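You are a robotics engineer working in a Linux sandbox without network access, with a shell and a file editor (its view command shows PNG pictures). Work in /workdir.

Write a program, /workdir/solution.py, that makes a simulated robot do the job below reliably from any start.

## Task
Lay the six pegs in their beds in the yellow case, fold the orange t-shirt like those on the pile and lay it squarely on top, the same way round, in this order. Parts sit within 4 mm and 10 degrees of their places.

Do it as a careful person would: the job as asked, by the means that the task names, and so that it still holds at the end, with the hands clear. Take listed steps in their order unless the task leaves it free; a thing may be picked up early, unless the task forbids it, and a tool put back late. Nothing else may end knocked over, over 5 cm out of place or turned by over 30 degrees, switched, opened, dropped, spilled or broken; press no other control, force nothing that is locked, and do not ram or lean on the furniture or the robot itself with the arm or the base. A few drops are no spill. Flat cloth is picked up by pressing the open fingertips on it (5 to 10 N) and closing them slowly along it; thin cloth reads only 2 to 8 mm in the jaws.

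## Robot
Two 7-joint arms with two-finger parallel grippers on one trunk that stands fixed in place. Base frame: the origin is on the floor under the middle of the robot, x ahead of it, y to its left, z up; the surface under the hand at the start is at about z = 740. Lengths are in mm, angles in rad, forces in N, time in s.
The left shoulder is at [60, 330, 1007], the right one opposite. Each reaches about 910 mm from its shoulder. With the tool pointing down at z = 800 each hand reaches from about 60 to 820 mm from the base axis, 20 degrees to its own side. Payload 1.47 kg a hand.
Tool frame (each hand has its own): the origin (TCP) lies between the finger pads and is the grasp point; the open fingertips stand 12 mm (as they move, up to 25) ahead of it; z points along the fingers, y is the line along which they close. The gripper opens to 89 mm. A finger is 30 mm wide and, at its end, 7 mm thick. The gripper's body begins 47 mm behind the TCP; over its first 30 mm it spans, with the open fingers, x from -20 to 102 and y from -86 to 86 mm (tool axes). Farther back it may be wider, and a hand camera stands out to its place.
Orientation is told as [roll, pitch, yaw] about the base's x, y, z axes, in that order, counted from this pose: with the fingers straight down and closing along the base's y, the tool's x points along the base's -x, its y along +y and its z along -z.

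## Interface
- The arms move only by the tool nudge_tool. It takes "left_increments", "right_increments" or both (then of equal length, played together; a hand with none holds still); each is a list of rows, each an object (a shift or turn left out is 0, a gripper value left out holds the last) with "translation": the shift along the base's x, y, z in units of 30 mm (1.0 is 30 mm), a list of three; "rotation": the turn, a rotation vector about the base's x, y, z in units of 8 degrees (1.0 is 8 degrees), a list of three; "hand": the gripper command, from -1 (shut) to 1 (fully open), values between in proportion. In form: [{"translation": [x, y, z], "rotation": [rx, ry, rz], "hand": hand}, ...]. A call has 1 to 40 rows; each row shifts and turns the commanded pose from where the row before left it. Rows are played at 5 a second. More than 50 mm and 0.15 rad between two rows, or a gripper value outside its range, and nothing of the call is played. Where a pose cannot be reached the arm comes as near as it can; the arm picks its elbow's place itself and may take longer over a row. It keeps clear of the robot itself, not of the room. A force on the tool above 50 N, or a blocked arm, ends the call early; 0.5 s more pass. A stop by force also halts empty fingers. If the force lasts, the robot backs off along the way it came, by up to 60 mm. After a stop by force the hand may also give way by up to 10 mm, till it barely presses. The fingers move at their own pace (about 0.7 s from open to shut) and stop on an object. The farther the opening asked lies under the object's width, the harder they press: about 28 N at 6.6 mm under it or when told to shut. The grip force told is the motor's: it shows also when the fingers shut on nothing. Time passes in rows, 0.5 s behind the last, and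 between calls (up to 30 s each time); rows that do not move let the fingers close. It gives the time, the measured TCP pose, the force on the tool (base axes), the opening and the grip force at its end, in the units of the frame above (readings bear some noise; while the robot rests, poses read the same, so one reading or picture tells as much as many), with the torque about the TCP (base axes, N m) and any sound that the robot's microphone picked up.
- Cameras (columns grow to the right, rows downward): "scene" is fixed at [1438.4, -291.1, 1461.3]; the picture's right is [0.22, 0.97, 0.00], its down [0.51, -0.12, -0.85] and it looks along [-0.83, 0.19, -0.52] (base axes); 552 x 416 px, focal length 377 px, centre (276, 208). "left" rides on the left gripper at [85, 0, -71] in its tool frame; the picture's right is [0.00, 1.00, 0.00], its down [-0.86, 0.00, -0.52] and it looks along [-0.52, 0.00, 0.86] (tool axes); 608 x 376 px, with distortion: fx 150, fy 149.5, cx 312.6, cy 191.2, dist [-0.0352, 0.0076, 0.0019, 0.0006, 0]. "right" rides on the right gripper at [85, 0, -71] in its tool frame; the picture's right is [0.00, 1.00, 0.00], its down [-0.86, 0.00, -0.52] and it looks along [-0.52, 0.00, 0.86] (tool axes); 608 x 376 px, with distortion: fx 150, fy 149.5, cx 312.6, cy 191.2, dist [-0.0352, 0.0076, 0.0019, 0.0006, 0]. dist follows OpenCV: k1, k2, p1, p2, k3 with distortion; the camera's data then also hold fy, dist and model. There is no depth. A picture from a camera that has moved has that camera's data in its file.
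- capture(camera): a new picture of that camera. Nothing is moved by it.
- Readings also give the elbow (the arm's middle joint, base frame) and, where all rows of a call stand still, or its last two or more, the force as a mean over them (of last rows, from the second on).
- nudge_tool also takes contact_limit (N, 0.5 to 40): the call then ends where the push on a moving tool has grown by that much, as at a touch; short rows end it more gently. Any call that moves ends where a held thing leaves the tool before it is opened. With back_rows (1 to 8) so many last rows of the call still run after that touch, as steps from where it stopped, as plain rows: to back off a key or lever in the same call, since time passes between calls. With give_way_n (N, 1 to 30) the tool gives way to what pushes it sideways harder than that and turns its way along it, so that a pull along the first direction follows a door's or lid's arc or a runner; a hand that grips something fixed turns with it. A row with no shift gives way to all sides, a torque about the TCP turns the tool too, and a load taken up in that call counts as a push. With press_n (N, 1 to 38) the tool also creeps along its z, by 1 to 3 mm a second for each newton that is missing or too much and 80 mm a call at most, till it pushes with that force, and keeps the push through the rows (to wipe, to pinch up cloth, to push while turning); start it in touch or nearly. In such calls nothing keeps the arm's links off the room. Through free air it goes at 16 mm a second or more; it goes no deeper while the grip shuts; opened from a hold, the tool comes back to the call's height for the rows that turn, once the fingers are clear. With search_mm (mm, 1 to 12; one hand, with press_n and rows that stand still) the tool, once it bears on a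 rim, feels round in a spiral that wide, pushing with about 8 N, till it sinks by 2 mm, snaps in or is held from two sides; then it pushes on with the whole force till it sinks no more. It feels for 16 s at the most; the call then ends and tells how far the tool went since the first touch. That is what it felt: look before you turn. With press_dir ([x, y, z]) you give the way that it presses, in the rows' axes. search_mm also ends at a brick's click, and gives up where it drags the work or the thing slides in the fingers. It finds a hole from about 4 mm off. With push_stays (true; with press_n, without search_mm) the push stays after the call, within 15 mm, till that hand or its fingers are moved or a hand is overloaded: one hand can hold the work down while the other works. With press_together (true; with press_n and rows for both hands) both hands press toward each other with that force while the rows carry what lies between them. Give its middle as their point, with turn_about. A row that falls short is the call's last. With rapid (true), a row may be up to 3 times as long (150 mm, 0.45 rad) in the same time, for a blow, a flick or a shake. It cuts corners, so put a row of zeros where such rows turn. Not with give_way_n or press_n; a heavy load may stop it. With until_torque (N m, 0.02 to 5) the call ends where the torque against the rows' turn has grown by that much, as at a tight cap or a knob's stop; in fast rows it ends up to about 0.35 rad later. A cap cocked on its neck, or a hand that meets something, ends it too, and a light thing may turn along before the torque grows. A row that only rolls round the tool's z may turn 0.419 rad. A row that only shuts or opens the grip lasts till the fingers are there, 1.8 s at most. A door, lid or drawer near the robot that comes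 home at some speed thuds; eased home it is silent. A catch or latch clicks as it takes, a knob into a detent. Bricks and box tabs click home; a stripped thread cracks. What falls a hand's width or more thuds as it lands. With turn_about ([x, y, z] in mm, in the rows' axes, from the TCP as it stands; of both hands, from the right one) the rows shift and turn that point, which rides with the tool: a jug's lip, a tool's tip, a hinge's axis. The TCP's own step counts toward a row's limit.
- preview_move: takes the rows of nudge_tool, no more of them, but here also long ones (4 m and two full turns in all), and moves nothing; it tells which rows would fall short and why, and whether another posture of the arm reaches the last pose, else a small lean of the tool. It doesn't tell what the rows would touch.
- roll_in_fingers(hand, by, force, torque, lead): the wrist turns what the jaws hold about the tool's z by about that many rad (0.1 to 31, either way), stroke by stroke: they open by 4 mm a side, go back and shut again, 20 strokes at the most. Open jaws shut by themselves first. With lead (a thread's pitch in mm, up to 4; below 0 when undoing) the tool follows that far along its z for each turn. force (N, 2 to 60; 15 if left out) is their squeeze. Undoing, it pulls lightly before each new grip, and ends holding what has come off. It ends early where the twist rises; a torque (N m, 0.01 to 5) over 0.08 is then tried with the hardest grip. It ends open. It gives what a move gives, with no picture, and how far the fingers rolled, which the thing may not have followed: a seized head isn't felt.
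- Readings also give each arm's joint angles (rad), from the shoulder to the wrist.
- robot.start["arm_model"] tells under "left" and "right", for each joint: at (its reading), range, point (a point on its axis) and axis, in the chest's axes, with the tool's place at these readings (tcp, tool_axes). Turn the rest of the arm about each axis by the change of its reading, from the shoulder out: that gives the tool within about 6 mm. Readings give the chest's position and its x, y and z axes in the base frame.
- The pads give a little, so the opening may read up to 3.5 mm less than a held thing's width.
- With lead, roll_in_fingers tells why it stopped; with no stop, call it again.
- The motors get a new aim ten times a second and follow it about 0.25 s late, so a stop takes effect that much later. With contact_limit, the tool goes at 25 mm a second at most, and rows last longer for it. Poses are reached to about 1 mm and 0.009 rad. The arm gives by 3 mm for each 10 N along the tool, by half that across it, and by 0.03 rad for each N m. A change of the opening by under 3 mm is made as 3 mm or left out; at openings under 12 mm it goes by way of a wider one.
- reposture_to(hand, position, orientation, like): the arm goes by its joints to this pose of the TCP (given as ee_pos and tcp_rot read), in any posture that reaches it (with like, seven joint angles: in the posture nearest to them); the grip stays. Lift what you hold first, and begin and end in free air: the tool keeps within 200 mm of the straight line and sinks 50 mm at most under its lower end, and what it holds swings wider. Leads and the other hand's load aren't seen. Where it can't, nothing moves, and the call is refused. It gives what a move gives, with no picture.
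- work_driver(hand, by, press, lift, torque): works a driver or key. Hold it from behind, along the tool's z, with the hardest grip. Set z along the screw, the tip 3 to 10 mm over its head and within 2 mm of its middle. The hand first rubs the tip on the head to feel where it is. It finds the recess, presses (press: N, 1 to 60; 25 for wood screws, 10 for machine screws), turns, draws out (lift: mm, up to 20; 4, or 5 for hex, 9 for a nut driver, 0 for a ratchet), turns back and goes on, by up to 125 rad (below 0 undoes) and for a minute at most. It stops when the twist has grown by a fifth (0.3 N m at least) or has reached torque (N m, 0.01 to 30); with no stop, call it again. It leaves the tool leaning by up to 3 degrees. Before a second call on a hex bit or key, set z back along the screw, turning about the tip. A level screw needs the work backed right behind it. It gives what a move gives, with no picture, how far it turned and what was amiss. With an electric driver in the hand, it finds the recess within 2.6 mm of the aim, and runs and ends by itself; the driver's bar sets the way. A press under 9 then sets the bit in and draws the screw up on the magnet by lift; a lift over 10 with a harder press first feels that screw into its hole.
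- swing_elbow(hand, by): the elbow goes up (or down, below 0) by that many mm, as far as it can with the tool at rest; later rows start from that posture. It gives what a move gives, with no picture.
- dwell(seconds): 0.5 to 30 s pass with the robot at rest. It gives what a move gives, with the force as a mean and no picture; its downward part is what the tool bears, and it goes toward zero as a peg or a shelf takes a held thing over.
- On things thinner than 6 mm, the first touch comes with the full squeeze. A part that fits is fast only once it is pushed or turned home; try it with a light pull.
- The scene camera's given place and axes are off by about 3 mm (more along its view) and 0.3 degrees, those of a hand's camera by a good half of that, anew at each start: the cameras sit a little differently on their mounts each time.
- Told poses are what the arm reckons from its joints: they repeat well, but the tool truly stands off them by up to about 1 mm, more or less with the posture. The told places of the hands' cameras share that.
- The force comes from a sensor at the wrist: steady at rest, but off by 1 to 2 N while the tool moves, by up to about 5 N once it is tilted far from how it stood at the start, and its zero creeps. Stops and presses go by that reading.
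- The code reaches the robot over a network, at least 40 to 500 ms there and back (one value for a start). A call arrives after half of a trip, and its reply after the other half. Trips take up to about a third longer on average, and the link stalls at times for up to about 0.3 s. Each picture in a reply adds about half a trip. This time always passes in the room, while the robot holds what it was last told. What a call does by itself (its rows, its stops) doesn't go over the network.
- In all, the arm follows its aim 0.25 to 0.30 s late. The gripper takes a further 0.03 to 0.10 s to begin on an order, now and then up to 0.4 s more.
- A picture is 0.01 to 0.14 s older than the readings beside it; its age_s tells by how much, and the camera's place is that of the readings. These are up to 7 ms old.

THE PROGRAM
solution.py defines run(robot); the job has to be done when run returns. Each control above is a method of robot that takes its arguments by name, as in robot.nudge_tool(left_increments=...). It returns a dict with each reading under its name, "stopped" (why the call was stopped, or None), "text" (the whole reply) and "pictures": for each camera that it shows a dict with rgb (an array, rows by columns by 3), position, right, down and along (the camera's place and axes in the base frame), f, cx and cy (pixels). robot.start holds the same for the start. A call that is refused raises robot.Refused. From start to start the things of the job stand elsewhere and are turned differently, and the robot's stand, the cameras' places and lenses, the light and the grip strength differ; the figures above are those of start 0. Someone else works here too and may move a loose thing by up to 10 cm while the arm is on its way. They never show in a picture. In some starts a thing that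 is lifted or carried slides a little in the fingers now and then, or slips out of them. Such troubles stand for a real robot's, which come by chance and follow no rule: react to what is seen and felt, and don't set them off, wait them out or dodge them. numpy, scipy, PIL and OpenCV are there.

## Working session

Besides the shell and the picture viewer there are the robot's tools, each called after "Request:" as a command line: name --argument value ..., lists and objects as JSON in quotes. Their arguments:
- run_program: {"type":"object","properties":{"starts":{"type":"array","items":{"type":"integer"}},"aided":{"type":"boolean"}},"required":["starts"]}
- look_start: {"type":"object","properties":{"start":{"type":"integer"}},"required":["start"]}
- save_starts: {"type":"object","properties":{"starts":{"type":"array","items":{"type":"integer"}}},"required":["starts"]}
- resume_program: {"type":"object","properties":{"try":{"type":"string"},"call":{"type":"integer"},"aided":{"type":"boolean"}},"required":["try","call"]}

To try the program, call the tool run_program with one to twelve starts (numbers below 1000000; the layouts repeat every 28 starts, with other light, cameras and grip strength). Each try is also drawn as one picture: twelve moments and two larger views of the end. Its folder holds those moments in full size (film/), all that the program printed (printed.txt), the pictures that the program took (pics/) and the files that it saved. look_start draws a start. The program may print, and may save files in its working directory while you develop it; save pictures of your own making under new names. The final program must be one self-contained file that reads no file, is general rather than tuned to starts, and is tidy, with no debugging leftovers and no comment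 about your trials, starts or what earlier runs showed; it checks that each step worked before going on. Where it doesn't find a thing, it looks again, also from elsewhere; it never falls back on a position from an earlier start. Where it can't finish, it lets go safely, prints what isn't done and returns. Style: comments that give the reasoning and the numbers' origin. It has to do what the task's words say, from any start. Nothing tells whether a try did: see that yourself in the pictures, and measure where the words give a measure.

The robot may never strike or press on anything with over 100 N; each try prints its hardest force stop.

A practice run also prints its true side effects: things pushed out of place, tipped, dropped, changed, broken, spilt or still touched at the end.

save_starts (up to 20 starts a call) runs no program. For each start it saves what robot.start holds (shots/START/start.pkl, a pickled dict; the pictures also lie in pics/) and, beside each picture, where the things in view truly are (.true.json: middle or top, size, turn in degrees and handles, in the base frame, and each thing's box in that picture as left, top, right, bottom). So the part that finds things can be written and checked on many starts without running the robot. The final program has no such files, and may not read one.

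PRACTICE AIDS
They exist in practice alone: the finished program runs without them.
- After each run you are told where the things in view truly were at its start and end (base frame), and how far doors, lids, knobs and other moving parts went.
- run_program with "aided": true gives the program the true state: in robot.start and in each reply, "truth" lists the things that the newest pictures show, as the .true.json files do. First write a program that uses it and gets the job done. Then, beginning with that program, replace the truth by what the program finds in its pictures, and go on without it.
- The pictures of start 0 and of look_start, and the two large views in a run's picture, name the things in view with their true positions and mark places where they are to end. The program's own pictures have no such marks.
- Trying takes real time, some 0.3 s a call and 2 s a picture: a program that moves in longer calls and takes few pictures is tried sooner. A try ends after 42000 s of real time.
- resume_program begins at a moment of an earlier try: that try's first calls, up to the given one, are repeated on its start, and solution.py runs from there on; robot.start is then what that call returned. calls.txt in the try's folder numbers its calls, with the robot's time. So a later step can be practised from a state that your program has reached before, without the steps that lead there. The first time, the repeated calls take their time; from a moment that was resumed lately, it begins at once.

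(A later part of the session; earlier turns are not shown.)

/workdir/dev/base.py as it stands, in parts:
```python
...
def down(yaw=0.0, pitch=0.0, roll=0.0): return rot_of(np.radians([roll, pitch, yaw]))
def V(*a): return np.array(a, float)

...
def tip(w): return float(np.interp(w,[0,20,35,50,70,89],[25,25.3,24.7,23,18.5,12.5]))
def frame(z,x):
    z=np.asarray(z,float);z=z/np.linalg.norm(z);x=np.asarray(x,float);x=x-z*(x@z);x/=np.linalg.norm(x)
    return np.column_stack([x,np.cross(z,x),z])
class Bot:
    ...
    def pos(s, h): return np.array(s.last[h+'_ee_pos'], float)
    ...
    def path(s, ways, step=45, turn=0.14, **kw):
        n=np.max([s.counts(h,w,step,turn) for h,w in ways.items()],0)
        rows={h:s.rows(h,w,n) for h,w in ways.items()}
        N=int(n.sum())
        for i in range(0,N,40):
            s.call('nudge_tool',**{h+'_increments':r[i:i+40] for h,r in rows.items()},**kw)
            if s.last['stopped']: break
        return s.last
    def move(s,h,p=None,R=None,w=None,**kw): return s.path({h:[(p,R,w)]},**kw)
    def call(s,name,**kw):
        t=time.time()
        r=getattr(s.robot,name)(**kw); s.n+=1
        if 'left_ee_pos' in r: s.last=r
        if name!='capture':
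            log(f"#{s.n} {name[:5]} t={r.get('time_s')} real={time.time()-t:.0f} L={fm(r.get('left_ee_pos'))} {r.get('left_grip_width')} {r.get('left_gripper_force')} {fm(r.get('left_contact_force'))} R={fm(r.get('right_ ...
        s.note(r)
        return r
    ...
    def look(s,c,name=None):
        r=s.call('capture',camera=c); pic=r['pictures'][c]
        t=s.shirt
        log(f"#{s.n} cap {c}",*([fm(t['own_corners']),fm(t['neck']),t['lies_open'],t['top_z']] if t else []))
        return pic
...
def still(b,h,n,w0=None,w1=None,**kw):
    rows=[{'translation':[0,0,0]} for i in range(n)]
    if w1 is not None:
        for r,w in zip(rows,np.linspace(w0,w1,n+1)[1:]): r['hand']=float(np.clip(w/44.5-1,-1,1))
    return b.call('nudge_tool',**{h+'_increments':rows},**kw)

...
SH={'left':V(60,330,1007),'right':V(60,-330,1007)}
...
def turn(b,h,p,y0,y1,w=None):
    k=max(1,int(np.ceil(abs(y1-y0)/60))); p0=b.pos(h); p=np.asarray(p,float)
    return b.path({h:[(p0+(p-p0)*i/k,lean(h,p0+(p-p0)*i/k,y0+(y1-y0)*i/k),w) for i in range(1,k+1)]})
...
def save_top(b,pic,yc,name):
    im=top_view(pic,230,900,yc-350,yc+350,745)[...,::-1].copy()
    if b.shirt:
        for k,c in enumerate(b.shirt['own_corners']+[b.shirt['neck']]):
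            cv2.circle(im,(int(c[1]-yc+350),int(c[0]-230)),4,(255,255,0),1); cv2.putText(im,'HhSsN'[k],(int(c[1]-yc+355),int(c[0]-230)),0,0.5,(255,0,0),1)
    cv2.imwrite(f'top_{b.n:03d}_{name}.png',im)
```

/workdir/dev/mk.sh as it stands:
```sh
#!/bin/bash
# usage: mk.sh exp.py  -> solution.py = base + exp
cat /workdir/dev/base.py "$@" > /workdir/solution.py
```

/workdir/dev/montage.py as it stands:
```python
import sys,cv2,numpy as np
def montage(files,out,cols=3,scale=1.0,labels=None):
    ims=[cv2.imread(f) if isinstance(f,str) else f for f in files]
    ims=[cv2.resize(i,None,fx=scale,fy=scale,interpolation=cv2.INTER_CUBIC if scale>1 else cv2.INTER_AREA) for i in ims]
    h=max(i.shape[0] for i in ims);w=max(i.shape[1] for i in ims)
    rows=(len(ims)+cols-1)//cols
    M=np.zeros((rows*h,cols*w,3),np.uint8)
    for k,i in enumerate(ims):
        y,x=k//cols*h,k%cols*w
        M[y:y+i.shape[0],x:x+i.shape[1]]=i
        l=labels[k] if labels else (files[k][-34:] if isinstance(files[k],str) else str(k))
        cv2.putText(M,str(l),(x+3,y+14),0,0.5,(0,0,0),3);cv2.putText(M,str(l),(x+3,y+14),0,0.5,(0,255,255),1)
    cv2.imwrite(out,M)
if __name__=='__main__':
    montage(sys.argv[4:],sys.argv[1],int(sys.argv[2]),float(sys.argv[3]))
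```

View /workdir/tmp/m1.png

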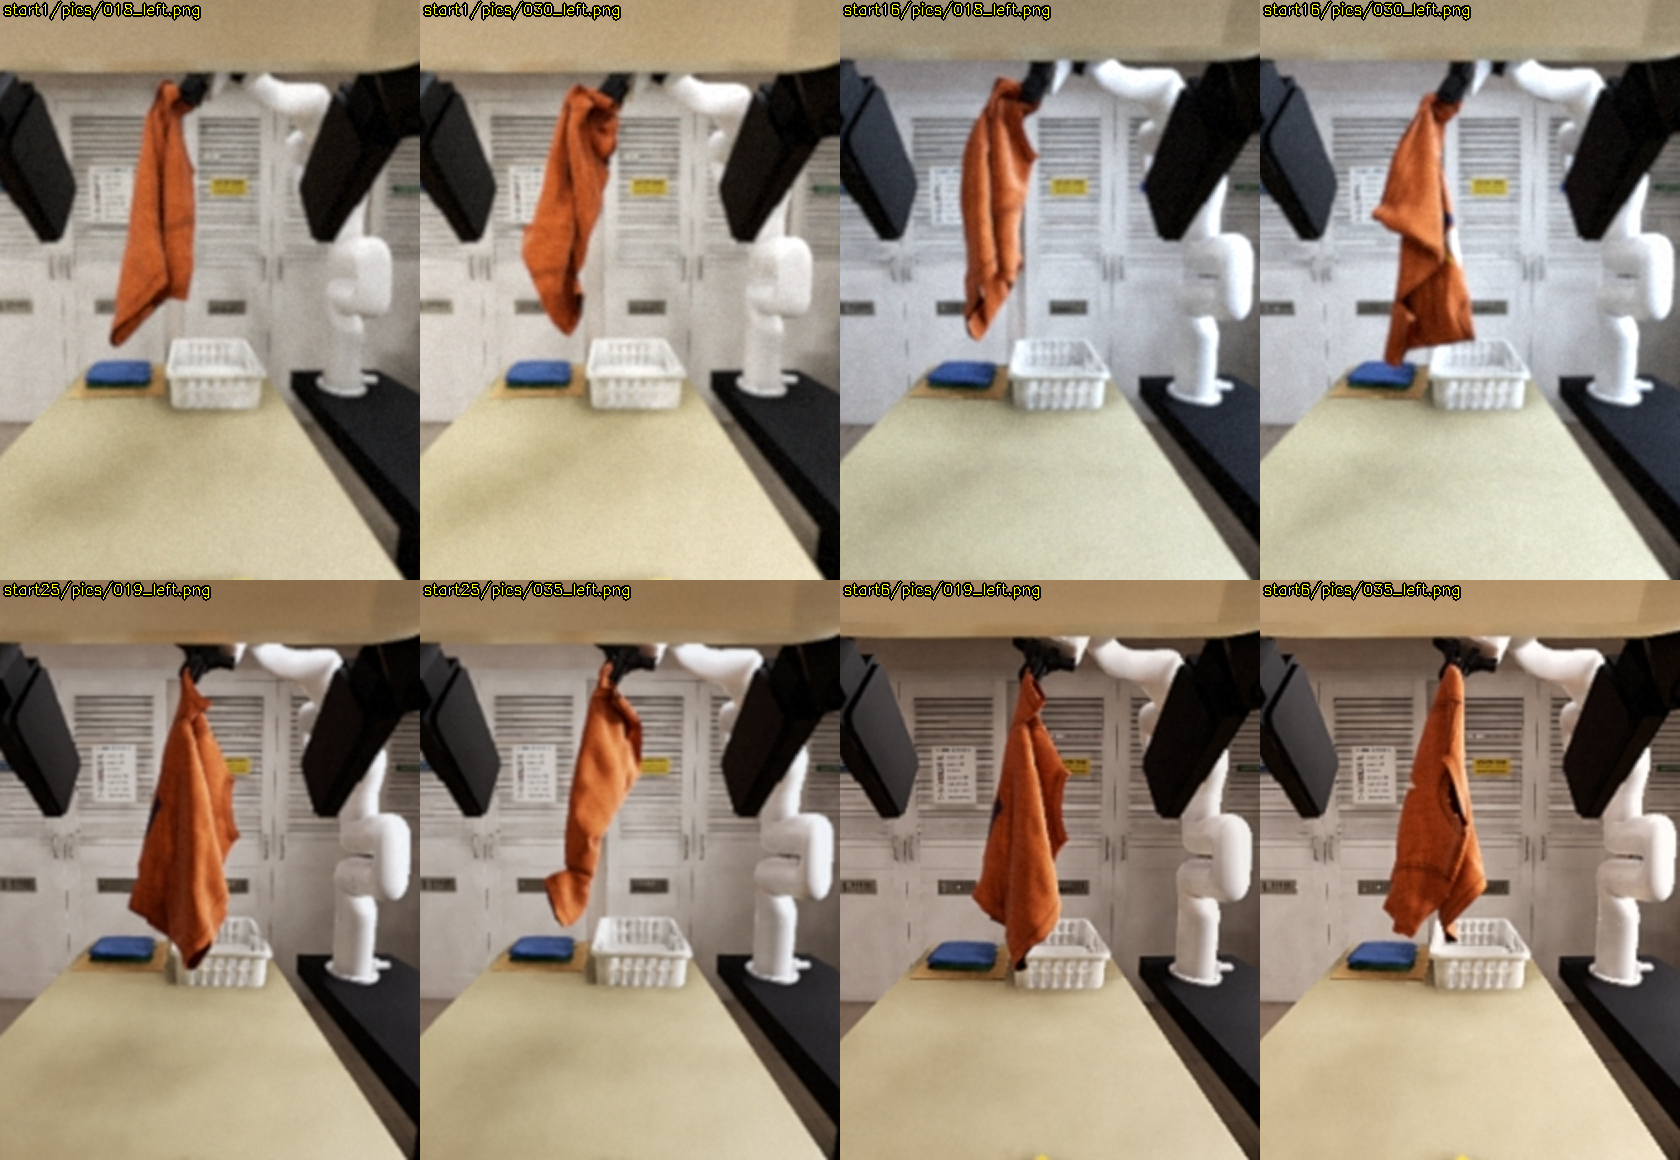

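```bash
cd /workdir; cat >> dev/base.py <<'E'
SIDE={'left':1,'right':-1}
def inward(h,tilt,az=0):
    """tool pointing to the other hand's side, tilt degrees off straight down, camera outside/below"""
    s=SIDE[h]; t=np.radians(tilt)
    return Rot.from_euler('z',az,degrees=True).as_matrix()@frame([0,-s*np.sin(t),-np.cos(t)],[0,s*np.cos(t),-np.sin(t)])
def two(b,pts,half,tilt=0,w=None,**kw):
    return b.path({h:[(V(p[0],p[1]+SIDE[h]*half,p[2]),lean2(h,V(p[0],p[1]+SIDE[h]*half,p[2]),inward(h,tilt)),w) for p in pts] for h in SIDE},**kw)
def lean2(h,p,R):
    p=np.asarray(p,float); u=p-SH[h]; u[2]=0; u/=np.linalg.norm(u); ax=np.cross([0,0,-1.0],u)
    for a in range(0,80,2):
        T=Rot.from_rotvec(ax*np.radians(a)).as_matrix()@R
        z=T[:,2]; f=p-247*z-SH[h]; e=f-z*(f@z); e/=np.linalg.norm(e)
        if np.linalg.norm(f-76*e)<625: break
    return T
def overhead(b,h,yc,name='a',z=1020):
    b.move(h,V(560,yc+SIDE[h]*10,z),lean2(h,V(560,yc,z),Rot.from_euler('x',SIDE[h]*15,degrees=True).as_matrix()@inward(h,0)),w=89)
    pic=b.look(h); save_top(b,pic,yc,name); return pic
E
cat > dev/e6.py <<'E'
def run(robot):
    b=Bot(robot); yc=-40
    turn(b,'right',(450,-100,1340),-90,-270)
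    b.move('left',V(450,150,960),inward('left',75))
    b.call('dwell',seconds=0.5)
    b.look('left')
    C=np.array(b.shirt['own_corners']); c=C[3]+[0,0,12]
    R=inward('left',75)
    b.path({'left':[(c-R[:,2]*90,R,70),(c-R[:,2]*10,R,70)]})
    b.look('left')
    still(b,'left',1,0,0)
    b.look('left')
    b.path({'left':[(V(450,100,1050),inward('left',50),None),(V(450,yc+175,1150),inward('left',30),None)],'right':[(V(450,-150,1250),inward('right',0),None),(V(450,yc-175,1150),inward('right',30),None)]})
    b.look('scene');b.look('left')
    two(b,[(720,yc,1130),(720,yc,1050),(420,yc,790)],180,30)
    b.look('scene')
    b.path({h:[(None,None,50)] for h in SIDE})
    b.path({h:[(b.pos(h)+[0,SIDE[h]*30,60],None,None),(V(450,yc+SIDE[h]*300,1000),inward(h,0),None)] for h in SIDE})
    overhead(b,'left',yc);b.look('scene')
E
dev/mk.sh dev/e6.py
```

```text
(no output)
```

Request:
resume_program --try "runs/008_start6" --call 14 --aided true

```text
start 6: the program ran to its end; ended at 77 s after 18 calls; force stops 0; side effects: none; picture: runs/009_start6/film.png
truly, at the start (base frame, mm): yellow peg case middle [507.0, 258.0, 747.0], turned 43.0 degrees; blue storm peg middle [683.0, 277.0, 752.0], turned 91.0 degrees; blue storm peg middle [690.0, 371.0, 752.0], turned 78.0 degrees; blue storm peg middle [726.0, 274.0, 752.0], turned -91.0 degrees; blue storm peg middle [734.0, 367.0, 752.0], turned -101.0 degrees; blue storm peg middle [770.0, 270.0, 752.0], turned 89.0 degrees; blue storm peg middle [778.0, 364.0, 752.0], turned 80.0 degrees; orange t-shirt middle [431.0, -400.0, 778.0], its own corners (two of the hem, then the upper outer ends) [[528.0, -368.0, 747.0], [436.0, -364.0, 745.0], [363.0, -327.0, 748.0], [466.0, -495.0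, 745.0]], the middle of its top edge [337.0, -440.0, 755.0], 23% lying open; laundry soap bar middle [530.0, 790.0, 875.0], turned -160.0 degrees
truly, at the end (base frame, mm): yellow peg case middle [507.0, 258.0, 747.0], turned 43.0 degrees; blue storm peg middle [683.0, 277.0, 752.0], turned 91.0 degrees; blue storm peg middle [690.0, 371.0, 752.0], turned 78.0 degrees; blue storm peg middle [726.0, 274.0, 752.0], turned -91.0 degrees; blue storm peg middle [734.0, 367.0, 752.0], turned -101.0 degrees; blue storm peg middle [770.0, 270.0, 752.0], turned 89.0 degrees; blue storm peg middle [778.0, 364.0, 752.0], turned 80.0 degrees; orange t-shirt middle [503.0, -26.0, 746.0], its own corners (two of the hem, then the upper outer ends) [[646.0, 149.0, 742.0], [691.0, -132.0, 750.0], [457.0, -223.0, 754.0], [442.0, 139.0, 746.0]], the middle of its top edge [520.0, -40.0, 746.0], 69% lying open; small white clothes basket middle [427.0, -419.0, 785.0], turned 91.0 degrees; folded blue t-shirt middle [695.0, -417.0, 776.0], turned 89.0 degrees; folded green t-shirt middle [691.0, -412.0, 756.0], turned 88.0 degrees; t-shirt pile board middle [691.0, -414.0, 743.0], turned 89.0 degrees
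truly, parts that move: blue mailer right front ear turns from 90 (shut) to 0 (open) degrees: -0 at the start, -0 to -0 on the way, -0 at the end
```

```bash
cd /workdir; d=$(ls -d runs/* | tail -1); echo $d; cat $d/log.txt | cut -c1-250;  python3 dev/montage.py tmp/m1.png 4 0.8 $(ls $d/pics/*.png | tail -8) 
```

```text
runs/009_start6
#1 nudge t=46.1 real=80 L=[500, 330, 1130] 88.8 0.1 [-1, 0, 0] R=[450, -101, 1341] 2.8 24.6 [0, 0, 0] 
#2 nudge t=48.3 real=31 L=[449, 150, 960] 88.8 0.1 [-1, 0, 1] R=[450, -101, 1341] 2.8 25.1 [0, 0, 0] 
#3 dwell t=49.6 real=19 L=[450, 150, 960] 88.8 0.1 [-1, 0, 1] R=[450, -101, 1341] 2.8 24.9 [0, 0, 0] 
#4 cap left [[434, -120, 890], [453, -38, 1034], [467, -95, 1312], [476, -46, 925]] [514, -121, 1138] 0.12 1331.0
#5 nudge t=51.9 real=29 L=[476, -36, 939] 70.0 0.0 [-1, 0, 1] R=[450, -101, 1341] 2.8 25.0 [0, 0, 0] 
#6 cap left [[447, -131, 892], [452, -45, 1033], [467, -95, 1312], [494, -55, 924]] [518, -126, 1140] 0.11 1331.0
#7 nudge t=58.2 real=91 L=[476, -36, 939] 4.1 6.5 [-1, 0, 1] R=[450, -101, 1341] 2.8 24.7 [0, 0, 0] 
#8 cap left [[438, -129, 891], [467, -49, 1031], [467, -95, 1312], [478, -62, 924]] [516, -128, 1140] 0.1 1331.0
#9 nudge t=61.1 real=37 L=[450, 135, 1150] 4.3 7.1 [0, 0, 0] R=[450, -215, 1150] 2.8 24.4 [0, 0, 0] 
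#10 cap scene [[440, 138, 886], [446, -130, 848], [459, -198, 1122], [451, 128, 1121]] [494, -38, 1030] 0.23 1165.0
#11 cap left [[432, 138, 886], [439, -129, 848], [459, -198, 1122], [451, 128, 1121]] [494, -39, 1030] 0.23 1165.0
#12 nudge t=67.3 real=83 L=[422, 139, 790] 4.1 6.4 [0, 0, 0] R=[431, -220, 802] 2.8 22.5 [11, 4, 23] 
#13 cap scene [[647, 149, 742], [693, -131, 750], [439, -204, 775], [423, 132, 761]] [520, -40, 746] 0.66 805.0
#14 nudge t=70.9 real=46 L=[420, 140, 790] 50.0 0.0 [0, 0, 0] R=[430, -221, 803] 49.6 0.0 [2, 0, 3] 
#15 nudge t=72.9 real=6 L=[450, 260, 999] 50.0 0.0 [0, -1, 0] R=[440, -340, 987] 49.6 0.0 [0, 0, 0] 
#16 nudge t=76.0 real=5 L=[560, -31, 1021] 88.8 0.1 [1, 0, 0] R=[441, -339, 988] 49.6 0.1 [0, 0, 0] 
#17 cap left [[646, 149, 742], [691, -132, 750], [457, -223, 754], [442, 139, 746]] [520, -40, 746] 0.69 782.0
#18 cap scene [[646, 149, 742], [691, -132, 750], [457, -223, 754], [442, 139, 746]] [520, -40, 746] 0.69 782.0
```

View /workdir/tmp/m1.png

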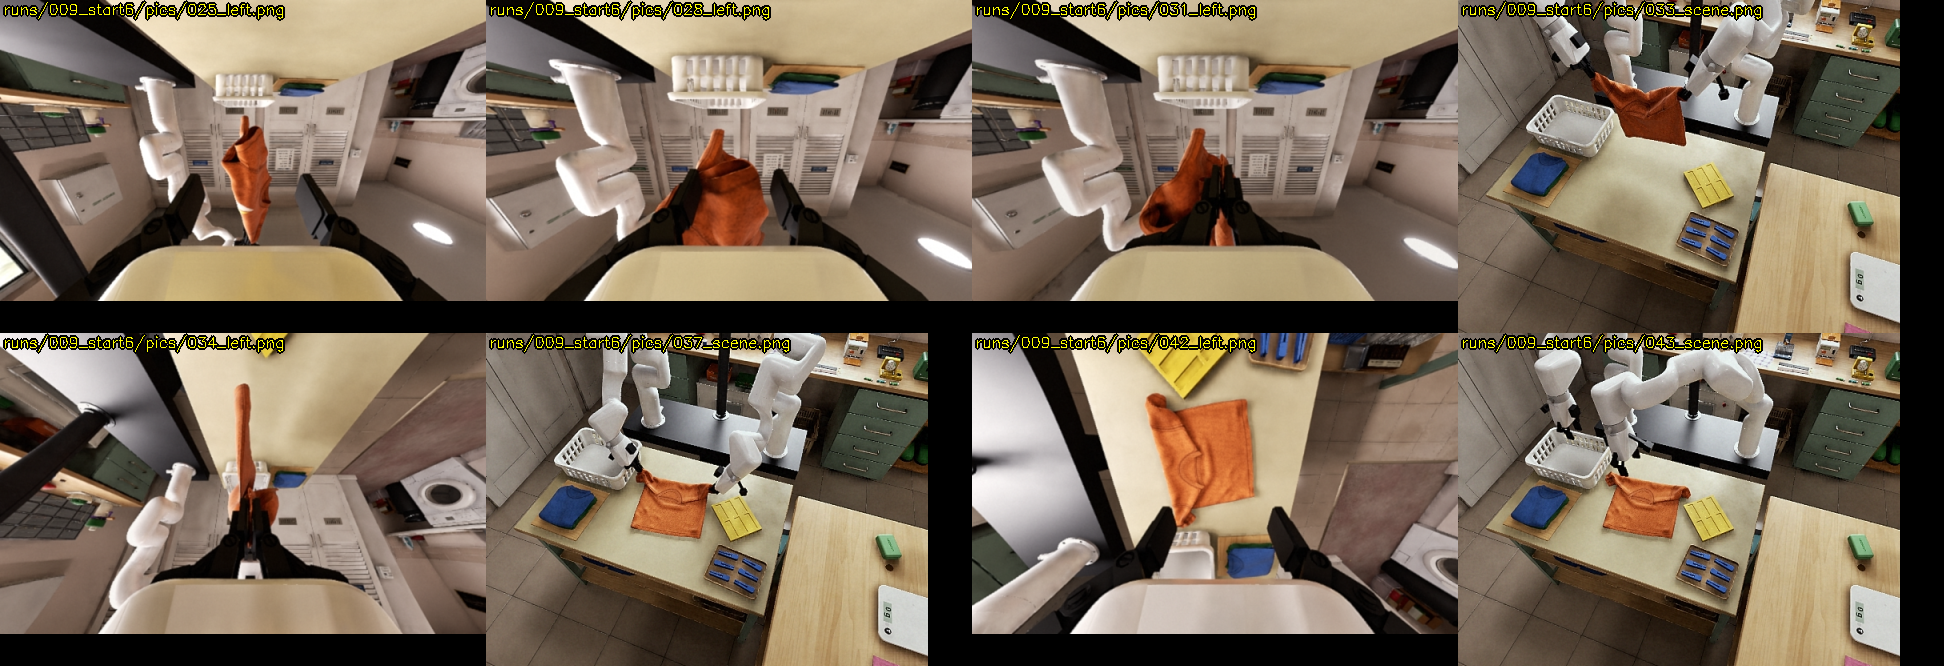

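View /workdir/runs/009_start6/top_017_a.png

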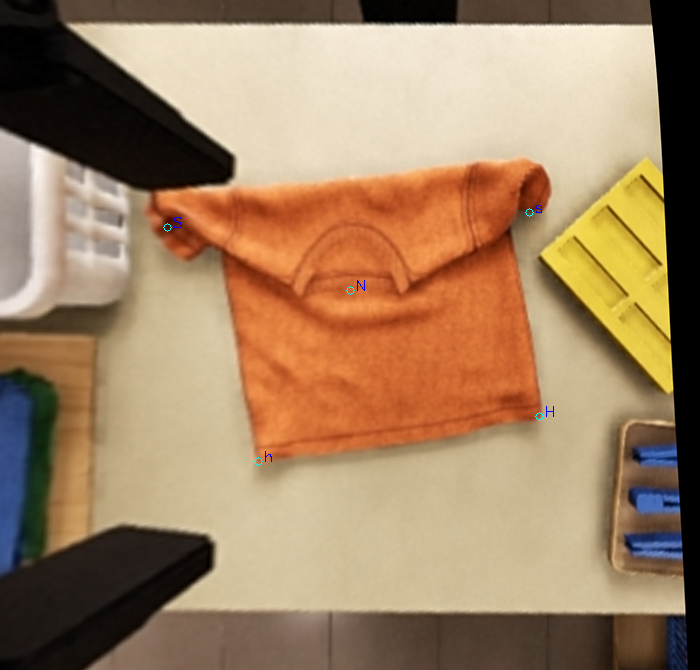

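```bash
cd /workdir; tail -3 runs/009_start6/calls.txt; cat >> dev/base.py <<'E'
def pinch2(b,targets,w=36,z0=740,force=6):
    ways={}
    for h,(xy,R) in targets.items():
        t=V(xy[0],xy[1],z0); R=lean2(h,t+[0,0,25],R)
        p=t-R[:,2]*tip(w)+[0,0,abs(R[2,0])*15+abs(R[2,1])*(w/2+7)]
        ways[h]=[(p+[0,0,60],R,w),(p+[0,0,18],R,w),(p+[0,0,6],R,w)]
    b.path(ways)
    rows=[{'translation':[0,0,0]}]*3+[{'hand':-1}]
    b.call('nudge_tool',**{h+'_increments':rows for h in targets},press_n=force)
def axis_rot(a,deg): return Rot.from_rotvec(np.asarray(a,float)/np.linalg.norm(a)*np.radians(deg)).as_matrix()
def unit(v): v=np.asarray(v,float); return v/np.linalg.norm(v)
def shirt_frame(b):
    C=np.array(b.shirt['own_corners']); C[:,2]=740
    o=(C[0]+C[1])/2; u=unit(C[0]-C[1]); 
    if u[1]<0: u=-u
    v=np.cross([0,0,1],u)
    if v@(np.array(b.shirt['centre'])-o)<0: v=-v
    return o,u,v
def park(b,yc,skip=None):
    b.path({h:[(b.pos(h)+[0,0,70],None,None),(V(450,yc+SIDE[h]*250,1000),down(-180+SIDE[h]*45),None)] for h in SIDE})
def overhead(b,h,yc,name='a',z=1030):
    b.move(h,V(550,yc+SIDE[h]*10,z),lean2(h,V(550,yc,z),Rot.from_euler('x',SIDE[h]*10,degrees=True).as_matrix()@inward(h,0)),w=89)
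    pic=b.look(h); save_top(b,pic,yc,name); return pic
def side_fold(b,o,u,v,s,yc,half=88):
    far,near=('left','right') if s>0 else ('right','left')
    if v[0]>0: far,near=near,far
    R=down(-180+np.degrees(np.arctan2(u[1],u[0]))-90)
    pts={far:(135,22),near:(175,275)}
    b.path({h:[(o+u*s*a+v*c+[0,0,160],lean2(h,o+u*s*a+v*c+[0,0,160],R),36)] for h,(a,c) in pts.items()})
    pinch2(b,{h:(o+u*s*a+v*c,R) for h,(a,c) in pts.items()})
    b.look(far); b.look(near)
    ways={}
    for h,(a,c) in pts.items():
        r=a-half; ways[h]=[]
        for t in (30,60,90,120,150,180):
            T=axis_rot(np.cross(u*s,[0,0,1]),(t-90)*0+30*max(0,t-90)/90)@R
            q=o+u*s*(half+(r-4*t/180)*np.cos(np.radians(t)))+v*c+[0,0,r*0.7*np.sin(np.radians(t))+3+12*t/180]
            p=q-T[:,2]*25
            ways[h].append((p,lean2(h,p,T),None))
    b.path(ways,step=25)
    b.look(far); b.look(near)
    b.path({h:[(b.pos(h)+[0,0,2],None,30),(b.pos(h)+[0,0,4],None,30),(b.pos(h)+[0,0,6],None,30),(b.pos(h)-u*s*25+[0,0,30],None,30)] for h in SIDE})
    park(b,yc); overhead(b,'left',yc); b.move('left',V(450,yc+250,1000),down(-135))
E
cat > dev/e7.py <<'E'
def run(robot):
    b=Bot(robot); yc=-40
    b.look('scene')
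    o,u,v=shirt_frame(b)
    b.path({h:[(V(550,yc+SIDE[h]*200,950),inward(h,0),36)] for h in SIDE})
    pinch2(b,{h:(o+u*SIDE[h]*122+v*8,inward(h,0)) for h in SIDE})
    b.look('left')
    two(b,[(600,yc,950),(420,yc,1200)],122)
    b.look('scene')
    two(b,[(350,yc,1190),(350,yc,1130),(720,yc,785)],122)
    b.path({h:[(b.pos(h)+[0,0,2],None,30),(b.pos(h)+[0,0,4],None,30),(b.pos(h)+[0,0,6],None,30),(b.pos(h)+[25,0,30],None,30)] for h in SIDE})
    park(b,yc); overhead(b,'left',yc); b.move('left',V(450,yc+250,1000),down(-135))
    o,u,v=shirt_frame(b)
    side_fold(b,o,u,v,1,yc)
    side_fold(b,o,u,v,-1,yc)
E
dev/mk.sh dev/e7.py
```

```text
30 76.0 s nudge_tool
31 76.3 s capture
32 76.9 s capture
```

Request:
resume_program --try "runs/009_start6" --call 32 --aided true

```text
start 6: the program ran to its end; ended at 154 s after 39 calls; force stops 0; side effects: none; picture: runs/010_start6/film.png
truly, at the start (base frame, mm): yellow peg case middle [507.0, 258.0, 747.0], turned 43.0 degrees; blue storm peg middle [683.0, 277.0, 752.0], turned 91.0 degrees; blue storm peg middle [690.0, 371.0, 752.0], turned 78.0 degrees; blue storm peg middle [726.0, 274.0, 752.0], turned -91.0 degrees; blue storm peg middle [734.0, 367.0, 752.0], turned -101.0 degrees; blue storm peg middle [770.0, 270.0, 752.0], turned 89.0 degrees; blue storm peg middle [778.0, 364.0, 752.0], turned 80.0 degrees; orange t-shirt middle [431.0, -400.0, 778.0], its own corners (two of the hem, then the upper outer ends) [[528.0, -368.0, 747.0], [436.0, -364.0, 745.0], [363.0, -327.0, 748.0], [466.0, -495.0, 745.0]], the middle of its top edge [337.0, -440.0, 755.0], 23% lying open; laundry soap bar middle [530.0, 790.0, 875.0], turned -160.0 degrees
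truly, at the end (base frame, mm): yellow peg case middle [507.0, 258.0, 747.0], turned 43.0 degrees; blue storm peg middle [683.0, 277.0, 752.0], turned 91.0 degrees; blue storm peg middle [690.0, 371.0, 752.0], turned 78.0 degrees; blue storm peg middle [726.0, 274.0, 752.0], turned -91.0 degrees; blue storm peg middle [734.0, 367.0, 752.0], turned -101.0 degrees; blue storm peg middle [770.0, 270.0, 752.0], turned 89.0 degrees; blue storm peg middle [778.0, 364.0, 752.0], turned 80.0 degrees; orange t-shirt middle [564.0, -47.0, 748.0], its own corners (two of the hem, then the upper outer ends) [[743.0, -19.0, 751.0], [749.0, -74.0, 755.0], [512.0, -191.0, 741.0], [513.0, 124.0, 741.0]], the middle of its top edge [386.0, -51.0, 742.0], 72% lying open; small white clothes basket middle [428.0, -422.0, 785.0], turned 90.0 degrees; folded blue t-shirt middle [695.0, -417.0, 776.0], turned 89.0 degrees; folded green t-shirt middle [691.0, -412.0, 756.0], turned 88.0 degrees; t-shirt pile board middle [691.0, -414.0, 743.0], turned 89.0 degrees; peg tray middle [730.0, 320.0, 746.0], turned 85.0 degrees
truly, parts that move: blue mailer right front ear turns from 90 (shut) to 0 (open) degrees: -0 at the start, -0 to -0 on the way, -0 at the end; blue mailer front wall turns from 90 (shut) to 0 (open) degrees: 0 at the start, 0 to 0 on the way, 0 at the end; blue mailer left front ear turns from 90 (shut) to 0 (open) degrees: -0 at the start, -0 to -0 on the way, -0 at the end
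```

```bash
cd /workdir; d=$(ls -d runs/* | tail -1); echo $d; cat $d/log.txt | cut -c1-250;  python3 dev/montage.py tmp/m1.png 3 0.8 $(ls $d/top*.png);  python3 dev/montage.py tmp/m2.png 4 0.8 $(ls $d/pics/*.png | tail -13) 
```

```text
runs/010_start6
#1 cap scene [[646, 149, 742], [691, -132, 750], [457, -223, 754], [442, 139, 746]] [520, -40, 746] 0.69 782.0
#2 nudge t=80.2 real=4 L=[550, 159, 949] 36.0 0.1 [0, 0, 0] R=[550, -241, 949] 35.6 0.0 [0, 0, 0] 
#3 nudge t=83.2 real=14 L=[640, 128, 770] 36.0 0.0 [0, 0, 0] R=[680, -113, 771] 35.6 0.2 [0, 0, 0] 
#4 nudge t=85.3 real=22 L=[642, 127, 766] 2.8 25.0 [-2, 0, 5] R=[681, -111, 767] 2.8 25.2 [-2, 0, 6] 
#5 cap left [[642, 145, 745], [682, -124, 751], [472, -222, 754], [456, 145, 744]] [533, -39, 746] 0.67 781.0
#6 nudge t=89.8 real=38 L=[420, 84, 1196] 2.8 24.7 [0, -1, 0] R=[418, -163, 1195] 2.8 24.6 [0, 0, 0] 
#7 cap scene [[420, 102, 1175], [419, -175, 1179], [416, -219, 878], [420, 129, 884]] [419, -60, 824] 0.17 1188.0
#8 nudge t=95.2 real=43 L=[719, 81, 786] 2.8 25.0 [0, 0, 0] R=[720, -162, 786] 2.8 24.8 [0, 0, 0] 
#9 nudge t=97.7 real=17 L=[744, 82, 815] 29.5 0.0 [0, 0, 0] R=[745, -162, 814] 30.0 0.0 [0, 0, 0] 
#10 nudge t=99.7 real=3 L=[742, 82, 872] 29.5 0.0 [0, 0, 0] R=[745, -163, 885] 30.0 0.0 [0, 0, 0]  left hand out of reach, approached as far as the arm can: row 2 (row 2: the arm is stretched; short by 12.0 mm and 0.0 rad)
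#11 nudge t=102.1 real=3 L=[551, -29, 1029] 88.8 0.1 [1, 0, 0] R=[745, -162, 885] 30.0 0.0 [0, 0, 0] 
#12 cap left [[738, 102, 746], [743, -176, 751], [479, -212, 741], [484, 124, 741]] [375, -55, 742] 0.93 774.0
#13 nudge t=105.6 real=5 L=[449, 209, 1001] 88.8 0.0 [0, 0, 0] R=[745, -163, 885] 30.0 0.0 [0, 0, 0] 
#14 nudge t=110.2 real=7 L=[716, 97, 902] 36.0 0.0 [0, 0, 0] R=[462, 134, 899] 36.0 0.1 [0, 0, 0] 
#15 nudge t=112.7 real=13 L=[716, 97, 769] 36.0 0.0 [0, 0, 0] R=[462, 137, 777] 37.2 1.8 [-1, 2, 9] 
#16 nudge t=114.8 real=27 L=[717, 95, 766] 2.4 24.9 [-1, -2, 6] R=[462, 133, 772] 0.0 19.9 [0, 0, 0] 
#17 cap left [[740, 96, 742], [749, -165, 751], [486, -211, 741], [484, 124, 741]] [377, -55, 742] 0.91 775.0
#18 cap right [[740, 96, 742], [749, -165, 751], [486, -211, 741], [484, 124, 741]] [377, -55, 742] 0.91 775.0
#19 nudge t=118.9 real=41 L=[717, -3, 773] 2.4 24.5 [0, 1, 3] R=[466, -50, 777] 0.0 20.1 [0, 0, 0] 
#20 cap left [[746, 6, 762], [749, -165, 751], [486, -211, 741], [513, 124, 741]] [384, -47, 742] 0.81 776.0
#21 cap right [[746, 6, 762], [749, -165, 751], [486, -211, 741], [513, 124, 741]] [384, -47, 742] 0.81 776.0
#22 nudge t=121.4 real=19 L=[718, -26, 800] 30.4 0.0 [1, 0, -1] R=[465, -75, 806] 30.0 0.0 [0, 0, 0] 
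#23 nudge t=124.6 real=10 L=[449, 208, 1001] 30.4 0.1 [0, 0, 0] R=[451, -290, 1000] 30.0 0.0 [0, 0, 0] 
#24 nudge t=126.8 real=3 L=[550, -30, 1029] 88.8 0.1 [0, 0, 0] R=[451, -290, 1000] 30.0 0.1 [0, 0, 0] 
#25 cap left [[739, -24, 759], [748, -167, 751], [486, -211, 741], [513, 124, 741]] [384, -48, 742] 0.81 776.0
#26 nudge t=129.6 real=4 L=[451, 210, 1002] 88.8 0.1 [0, 0, 0] R=[451, -290, 1000] 30.0 0.2 [0, 0, 0] 
#27 nudge t=132.9 real=6 L=[468, -216, 899] 35.6 0.0 [0, 0, 0] R=[721, -173, 899] 36.0 0.0 [0, 0, 0] 
#28 nudge t=135.4 real=15 L=[473, -223, 801] 34.4 0.1 [-10, 16, 37] R=[720, -172, 771] 36.0 0.1 [0, 0, 0] 
#29 nudge t=137.4 real=25 L=[468, -217, 794] 0.0 17.8 [-1, 2, 3] R=[722, -170, 767] 2.8 25.3 [0, 1, 6] 
#30 cap right [[742, -25, 752], [746, -172, 749], [486, -212, 741], [513, 124, 741]] [385, -49, 742] 0.82 776.0
#31 cap left [[742, -25, 752], [746, -172, 749], [486, -212, 741], [513, 124, 741]] [385, -49, 742] 0.82 776.0
#32 nudge t=141.7 real=52 L=[466, -34, 776] 0.0 17.7 [-1, -1, 0] R=[718, -72, 772] 2.4 24.7 [0, 0, 0] 
#33 cap right [[743, -21, 751], [744, -82, 764], [512, -191, 741], [513, 124, 741]] [386, -51, 742] 0.71 776.0
#34 cap left [[743, -21, 751], [744, -82, 764], [512, -191, 741], [513, 124, 741]] [386, -51, 742] 0.71 776.0
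#35 nudge t=145.0 real=29 L=[466, -9, 806] 30.0 0.1 [0, -1, 0] R=[716, -48, 803] 29.5 0.0 [0, 0, 0] 
#36 nudge t=148.9 real=7 L=[450, 211, 1000] 30.0 0.0 [0, 0, 0] R=[450, -289, 1000] 29.5 0.1 [0, 0, 0] 
#37 nudge t=151.0 real=4 L=[550, -31, 1029] 88.3 0.0 [0, 0, 1] R=[450, -289, 1000] 29.5 0.1 [0, 0, 0] 
#38 cap left [[743, -19, 751], [749, -74, 755], [512, -191, 741], [513, 124, 741]] [386, -51, 742] 0.72 776.0
#39 nudge t=153.6 real=4 L=[448, 209, 1001] 88.3 0.0 [-1, 0, 0] R=[450, -290, 1000] 29.5 0.1 [0, 0, 0] 
```

View /workdir/tmp/m1.png

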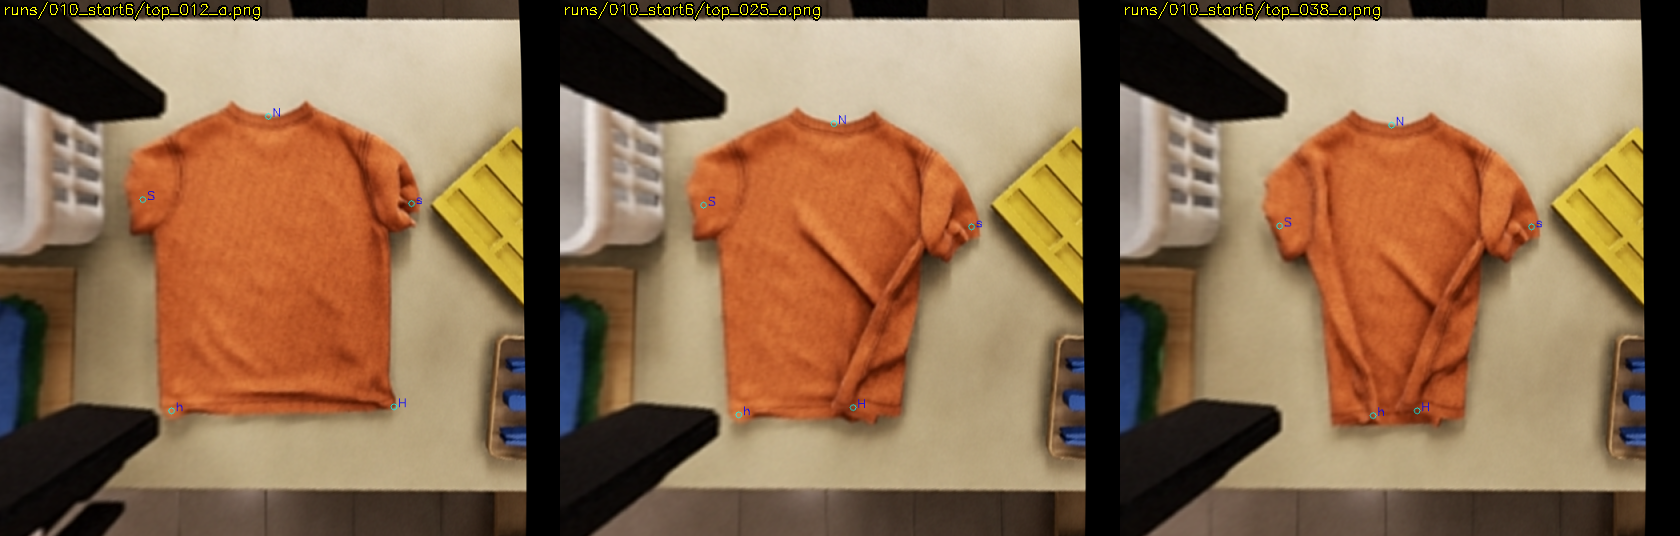

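```bash
cd /workdir; cat > dev/e8.py <<'E'
def release(b,hs,away,w=24):
    b.path({h:[(b.pos(h)+[0,0,2],None,w),(b.pos(h)+[0,0,4],None,w),(b.pos(h)+[0,0,6],None,w),(b.pos(h)+away+[0,0,30],None,w),(b.pos(h)+away+[0,0,70],None,w)] for h in hs})
def arc(h,start,end,R0,R1,rise,n=6,drop=14):
    out=[];rv=Rot.from_matrix(R1@R0.T).as_rotvec()
    for t in np.linspace(0,1,n+1)[1:]:
        T=Rot.from_rotvec(rv*t).as_matrix()@R0
        q=start+(end-start)*(1-np.cos(np.pi*t))/2+[0,0,rise*np.sin(np.pi*t)+drop*t+2]
        T=lean2(h,q+[0,0,25],T)
        out.append((q-T[:,2]*25,T,None))
    return out
def peek(b,yc,name='a'):
    b.path({'left':[(V(500,yc+10,1000),lean2('left',V(500,yc,1000),axis_rot([1,0,0],10)@inward('left',0)),89)],'right':[(V(450,yc-280,1000),down(-225),36)]})
    save_top(b,b.look('left'),yc,name)
def run(robot):
    b=Bot(robot); yc=-42
    o=V(743,-40,740);u=unit([0.012,1,0]);v=np.cross([0,0,1],u)
    P=lambda a,c,z=0:o+u*a+v*c+[0,0,z]
    half=88
    for s,edge in ((1,172),(-1,188)):
        far,near=('left','right') if s>0 else ('right','left')
        R={far:down(-180),near:inward(near,15)}
        pts={far:(136,22),near:(edge-20,285)}
        b.path({h:[(P(SIDE[h]*150,pts[h][1],220),down(-180+SIDE[h]*45),36),(P(s*a,c,130),lean2(h,P(s*a,c,130),R[h]),36)] for h,(a,c) in pts.items()})
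        pinch2(b,{h:(P(s*a,c),R[h]) for h,(a,c) in pts.items()})
        b.path({h:arc(h,P(s*a,c),P(s*(2*half-a+6),c),R[h],axis_rot([1,0,0],s*25)@R[h] if h==far else inward(h,30),0.7*(a-half)) for h,(a,c) in pts.items()},step=25)
        release(b,SIDE,-u*s*15)
        peek(b,yc)
    R={h:inward(h,15) for h in SIDE}
    b.path({h:[(P(SIDE[h]*62,8,130),lean2(h,P(SIDE[h]*62,8,130),R[h]),36)] for h in SIDE})
    pinch2(b,{h:(P(SIDE[h]*62,6),R[h]) for h in SIDE})
    b.path({h:arc(h,P(SIDE[h]*62,6),P(SIDE[h]*62,362),R[h],axis_rot([0,1,0],-30)@R[h],130,n=8,drop=18) for h in SIDE},step=30)
    release(b,SIDE,v*15)
    peek(b,yc)
    b.path({'left':[(V(450,yc+300,1000),None,None)],'right':[(P(0,360,150),down(-270),50)]})
    pinch2(b,{'right':(P(0,358),down(-270))},w=50)
    b.look('right')
    b.path({'right':[(P(0,330,110),None,None),(P(0,220,270),None,None)]})
    b.look('scene')
    pile=V(695,-417,787)
    turn(b,'right',pile+[60,0,270],-270,-90)
    b.look('scene')
    R=axis_rot([0,1,0],-30)@down(-90)
    b.path({'right':[(q-lean2('right',q,R)[:,2]*25,lean2('right',q,R),None) for q in (pile+[95,0,215],pile+[85,0,180],pile+[20,0,125],pile+[-45,0,65],pile+[-75,0,20])]},step=25)
    b.look('scene')
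    release(b,['right'],V(-20,0,0),w=30)
    b.move('right',V(660,-417,950),lean2('right',V(660,-417,950),down(-180)),w=89)
    save_top(b,b.look('right'),-417,'p');b.look('scene')
E
dev/mk.sh dev/e8.py
```

```text
(no output)
```

Request:
resume_program --try "runs/010_start6" --call 44 --aided true

```text
start 6: the program ran to its end; ended at 197 s after 35 calls; force stops 0; side effects: none; picture: runs/011_start6/film.png
truly, at the start (base frame, mm): yellow peg case middle [507.0, 258.0, 747.0], turned 43.0 degrees; blue storm peg middle [683.0, 277.0, 752.0], turned 91.0 degrees; blue storm peg middle [690.0, 371.0, 752.0], turned 78.0 degrees; blue storm peg middle [726.0, 274.0, 752.0], turned -91.0 degrees; blue storm peg middle [734.0, 367.0, 752.0], turned -101.0 degrees; blue storm peg middle [770.0, 270.0, 752.0], turned 89.0 degrees; blue storm peg middle [778.0, 364.0, 752.0], turned 80.0 degrees; orange t-shirt middle [431.0, -400.0, 778.0], its own corners (two of the hem, then the upper outer ends) [[528.0, -368.0, 747.0], [436.0, -364.0, 745.0], [363.0, -327.0, 748.0], [466.0, -495.0, 745.0]], the middle of its top edge [337.0, -440.0, 755.0], 23% lying open; laundry soap bar middle [530.0, 790.0, 875.0], turned -160.0 degrees
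truly, at the end (base frame, mm): yellow peg case middle [507.0, 258.0, 747.0], turned 43.0 degrees; blue storm peg middle [683.0, 277.0, 752.0], turned 91.0 degrees; blue storm peg middle [690.0, 371.0, 752.0], turned 78.0 degrees; blue storm peg middle [726.0, 274.0, 752.0], turned -91.0 degrees; blue storm peg middle [734.0, 367.0, 752.0], turned -101.0 degrees; blue storm peg middle [770.0, 270.0, 752.0], turned 89.0 degrees; blue storm peg middle [778.0, 364.0, 752.0], turned 80.0 degrees; orange t-shirt middle [695.0, -372.0, 800.0], its own corners (two of the hem, then the upper outer ends) [[612.0, -432.0, 807.0], [689.0, -337.0, 834.0], [721.0, -311.0, 772.0], [652.0, -342.0, 799.0]], the middle of its top edge [673.0, -263.0, 749.0], 26% lying open; folded blue t-shirt middle [695.0, -417.0, 776.0], turned 89.0 degrees; folded green t-shirt middle [691.0, -412.0, 756.0], turned 88.0 degrees; t-shirt pile board middle [691.0, -414.0, 743.0], turned 89.0 degrees; small white clothes basket middle [427.0, -419.0, 785.0], turned 91.0 degrees; peg tray middle [730.0, 320.0, 746.0], turned 85.0 degrees
truly, parts that move: blue mailer right front ear turns from 90 (shut) to 0 (open) degrees: -0 at the start, -0 to -0 on the way, -0 at the end; blue mailer front wall turns from 90 (shut) to 0 (open) degrees: 0 at the start, 0 to 0 on the way, 0 at the end; blue mailer left front ear turns from 90 (shut) to 0 (open) degrees: -0 at the start, -0 to -0 on the way, -0 at the end
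```

```bash
cd /workdir; d=$(ls -d runs/* | tail -1); echo $d; cat $d/log.txt | cut -c1-250 | grep -E 'cap|reach|stopped| [0-9]\.[0-9] [12][0-9]\.';  python3 dev/montage.py tmp/m1.png 4 0.7 $(ls $d/top*.png) $(ls $d/pics/*scene.png | tail -4) 
```

```text
runs/011_start6
#1 nudge t=105.9 real=7 L=[715, 106, 962] 36.0 0.1 [0, 0, 1] R=[456, -186, 960] 36.0 0.0 [0, 0, 0]  left hand out of reach, approached as far as the arm can: row 7 (row 7: the arm is stretched; short by 9.0 mm and 0.035 rad)
#3 nudge t=115.4 real=94 L=[723, 96, 766] 2.4 24.9 [-1, 0, 6] R=[461, 113, 770] 4.8 3.6 [0, -1, 6] 
#4 nudge t=119.0 real=46 L=[712, 0, 774] 2.4 24.7 [0, 0, 0] R=[458, -20, 776] 3.2 24.6 [0, 0, 5] 
#7 cap left [[740, -13, 755], [747, -163, 751], [486, -211, 741], [470, 8, 763]] [373, -59, 742] 0.71 777.0
#10 nudge t=135.5 real=33 L=[458, -203, 769] 4.3 24.8 [1, 0, 6] R=[721, -174, 767] 2.4 24.4 [-2, 0, 7] 
#11 nudge t=139.6 real=54 L=[456, -39, 778] 4.3 25.0 [0, -2, 10] R=[715, -79, 774] 2.4 25.0 [-1, 0, 0] 
#14 cap left [[743, -30, 755], [747, -62, 757], [451, -76, 761], [478, 13, 764]] [381, -58, 742] 0.42 786.0
#17 nudge t=153.4 real=28 L=[738, 25, 767] 1.5 25.3 [-3, 1, 7] R=[737, -106, 769] 2.8 24.6 [-1, -1, 6] 
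#18 nudge t=159.8 real=72 L=[369, 32, 776] 1.5 24.5 [0, 0, 1] R=[367, -105, 777] 2.8 24.5 [0, 0, 0] 
#20 nudge t=164.5 real=4 L=[472, -20, 971] 88.3 0.1 [0, 0, 0] R=[437, -292, 978] 36.0 0.0 [0, 0, 0]  left hand out of reach, approached as far as the arm can: row 6 (row 6: joint 6 at its end (1 is at the shoulder); short by 11.0 mm and 0.035 rad)
#21 cap left [[374, -26, 745], [361, -54, 745], [449, -85, 756], [473, 9, 758]] [381, -57, 741] 0.24 782.0
#25 cap right [[386, -27, 742], [358, -54, 750], [441, -83, 753], [460, 13, 757]] [373, -55, 741] 0.21 785.0
#26 nudge t=180.0 real=35 L=[450, 258, 1000] 88.3 0.0 [0, -1, 0] R=[521, -37, 1007] 5.2 25.3 [0, 0, 0] 
#27 cap scene [[520, -30, 978], [474, -38, 904], [443, -83, 757], [455, 15, 769]] [376, -56, 742] 0.17 1010.0
#28 nudge t=186.1 real=73 L=[450, 258, 1000] 88.3 0.1 [0, 0, 0] R=[757, -416, 1059] 4.8 24.6 [0, 0, 0] 
#29 cap scene [[765, -429, 1029], [811, -414, 951], [723, -309, 788], [653, -345, 799]] [675, -274, 751] 0.19 1060.0
#30 nudge t=190.6 real=66 L=[450, 258, 1000] 88.3 0.0 [0, 0, 0] R=[607, -417, 827] 4.3 24.8 [0, 0, 0] 
#31 cap scene [[623, -428, 801], [689, -338, 833], [721, -311, 772], [651, -342, 799]] [673, -263, 749] 0.24 842.0
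#34 cap right [[612, -432, 807], [689, -337, 834], [721, -311, 772], [652, -342, 799]] [673, -263, 749] 0.26 841.0
#35 cap scene [[612, -432, 807], [689, -337, 834], [721, -311, 772], [652, -342, 799]] [673, -263, 749] 0.26 841.0
```

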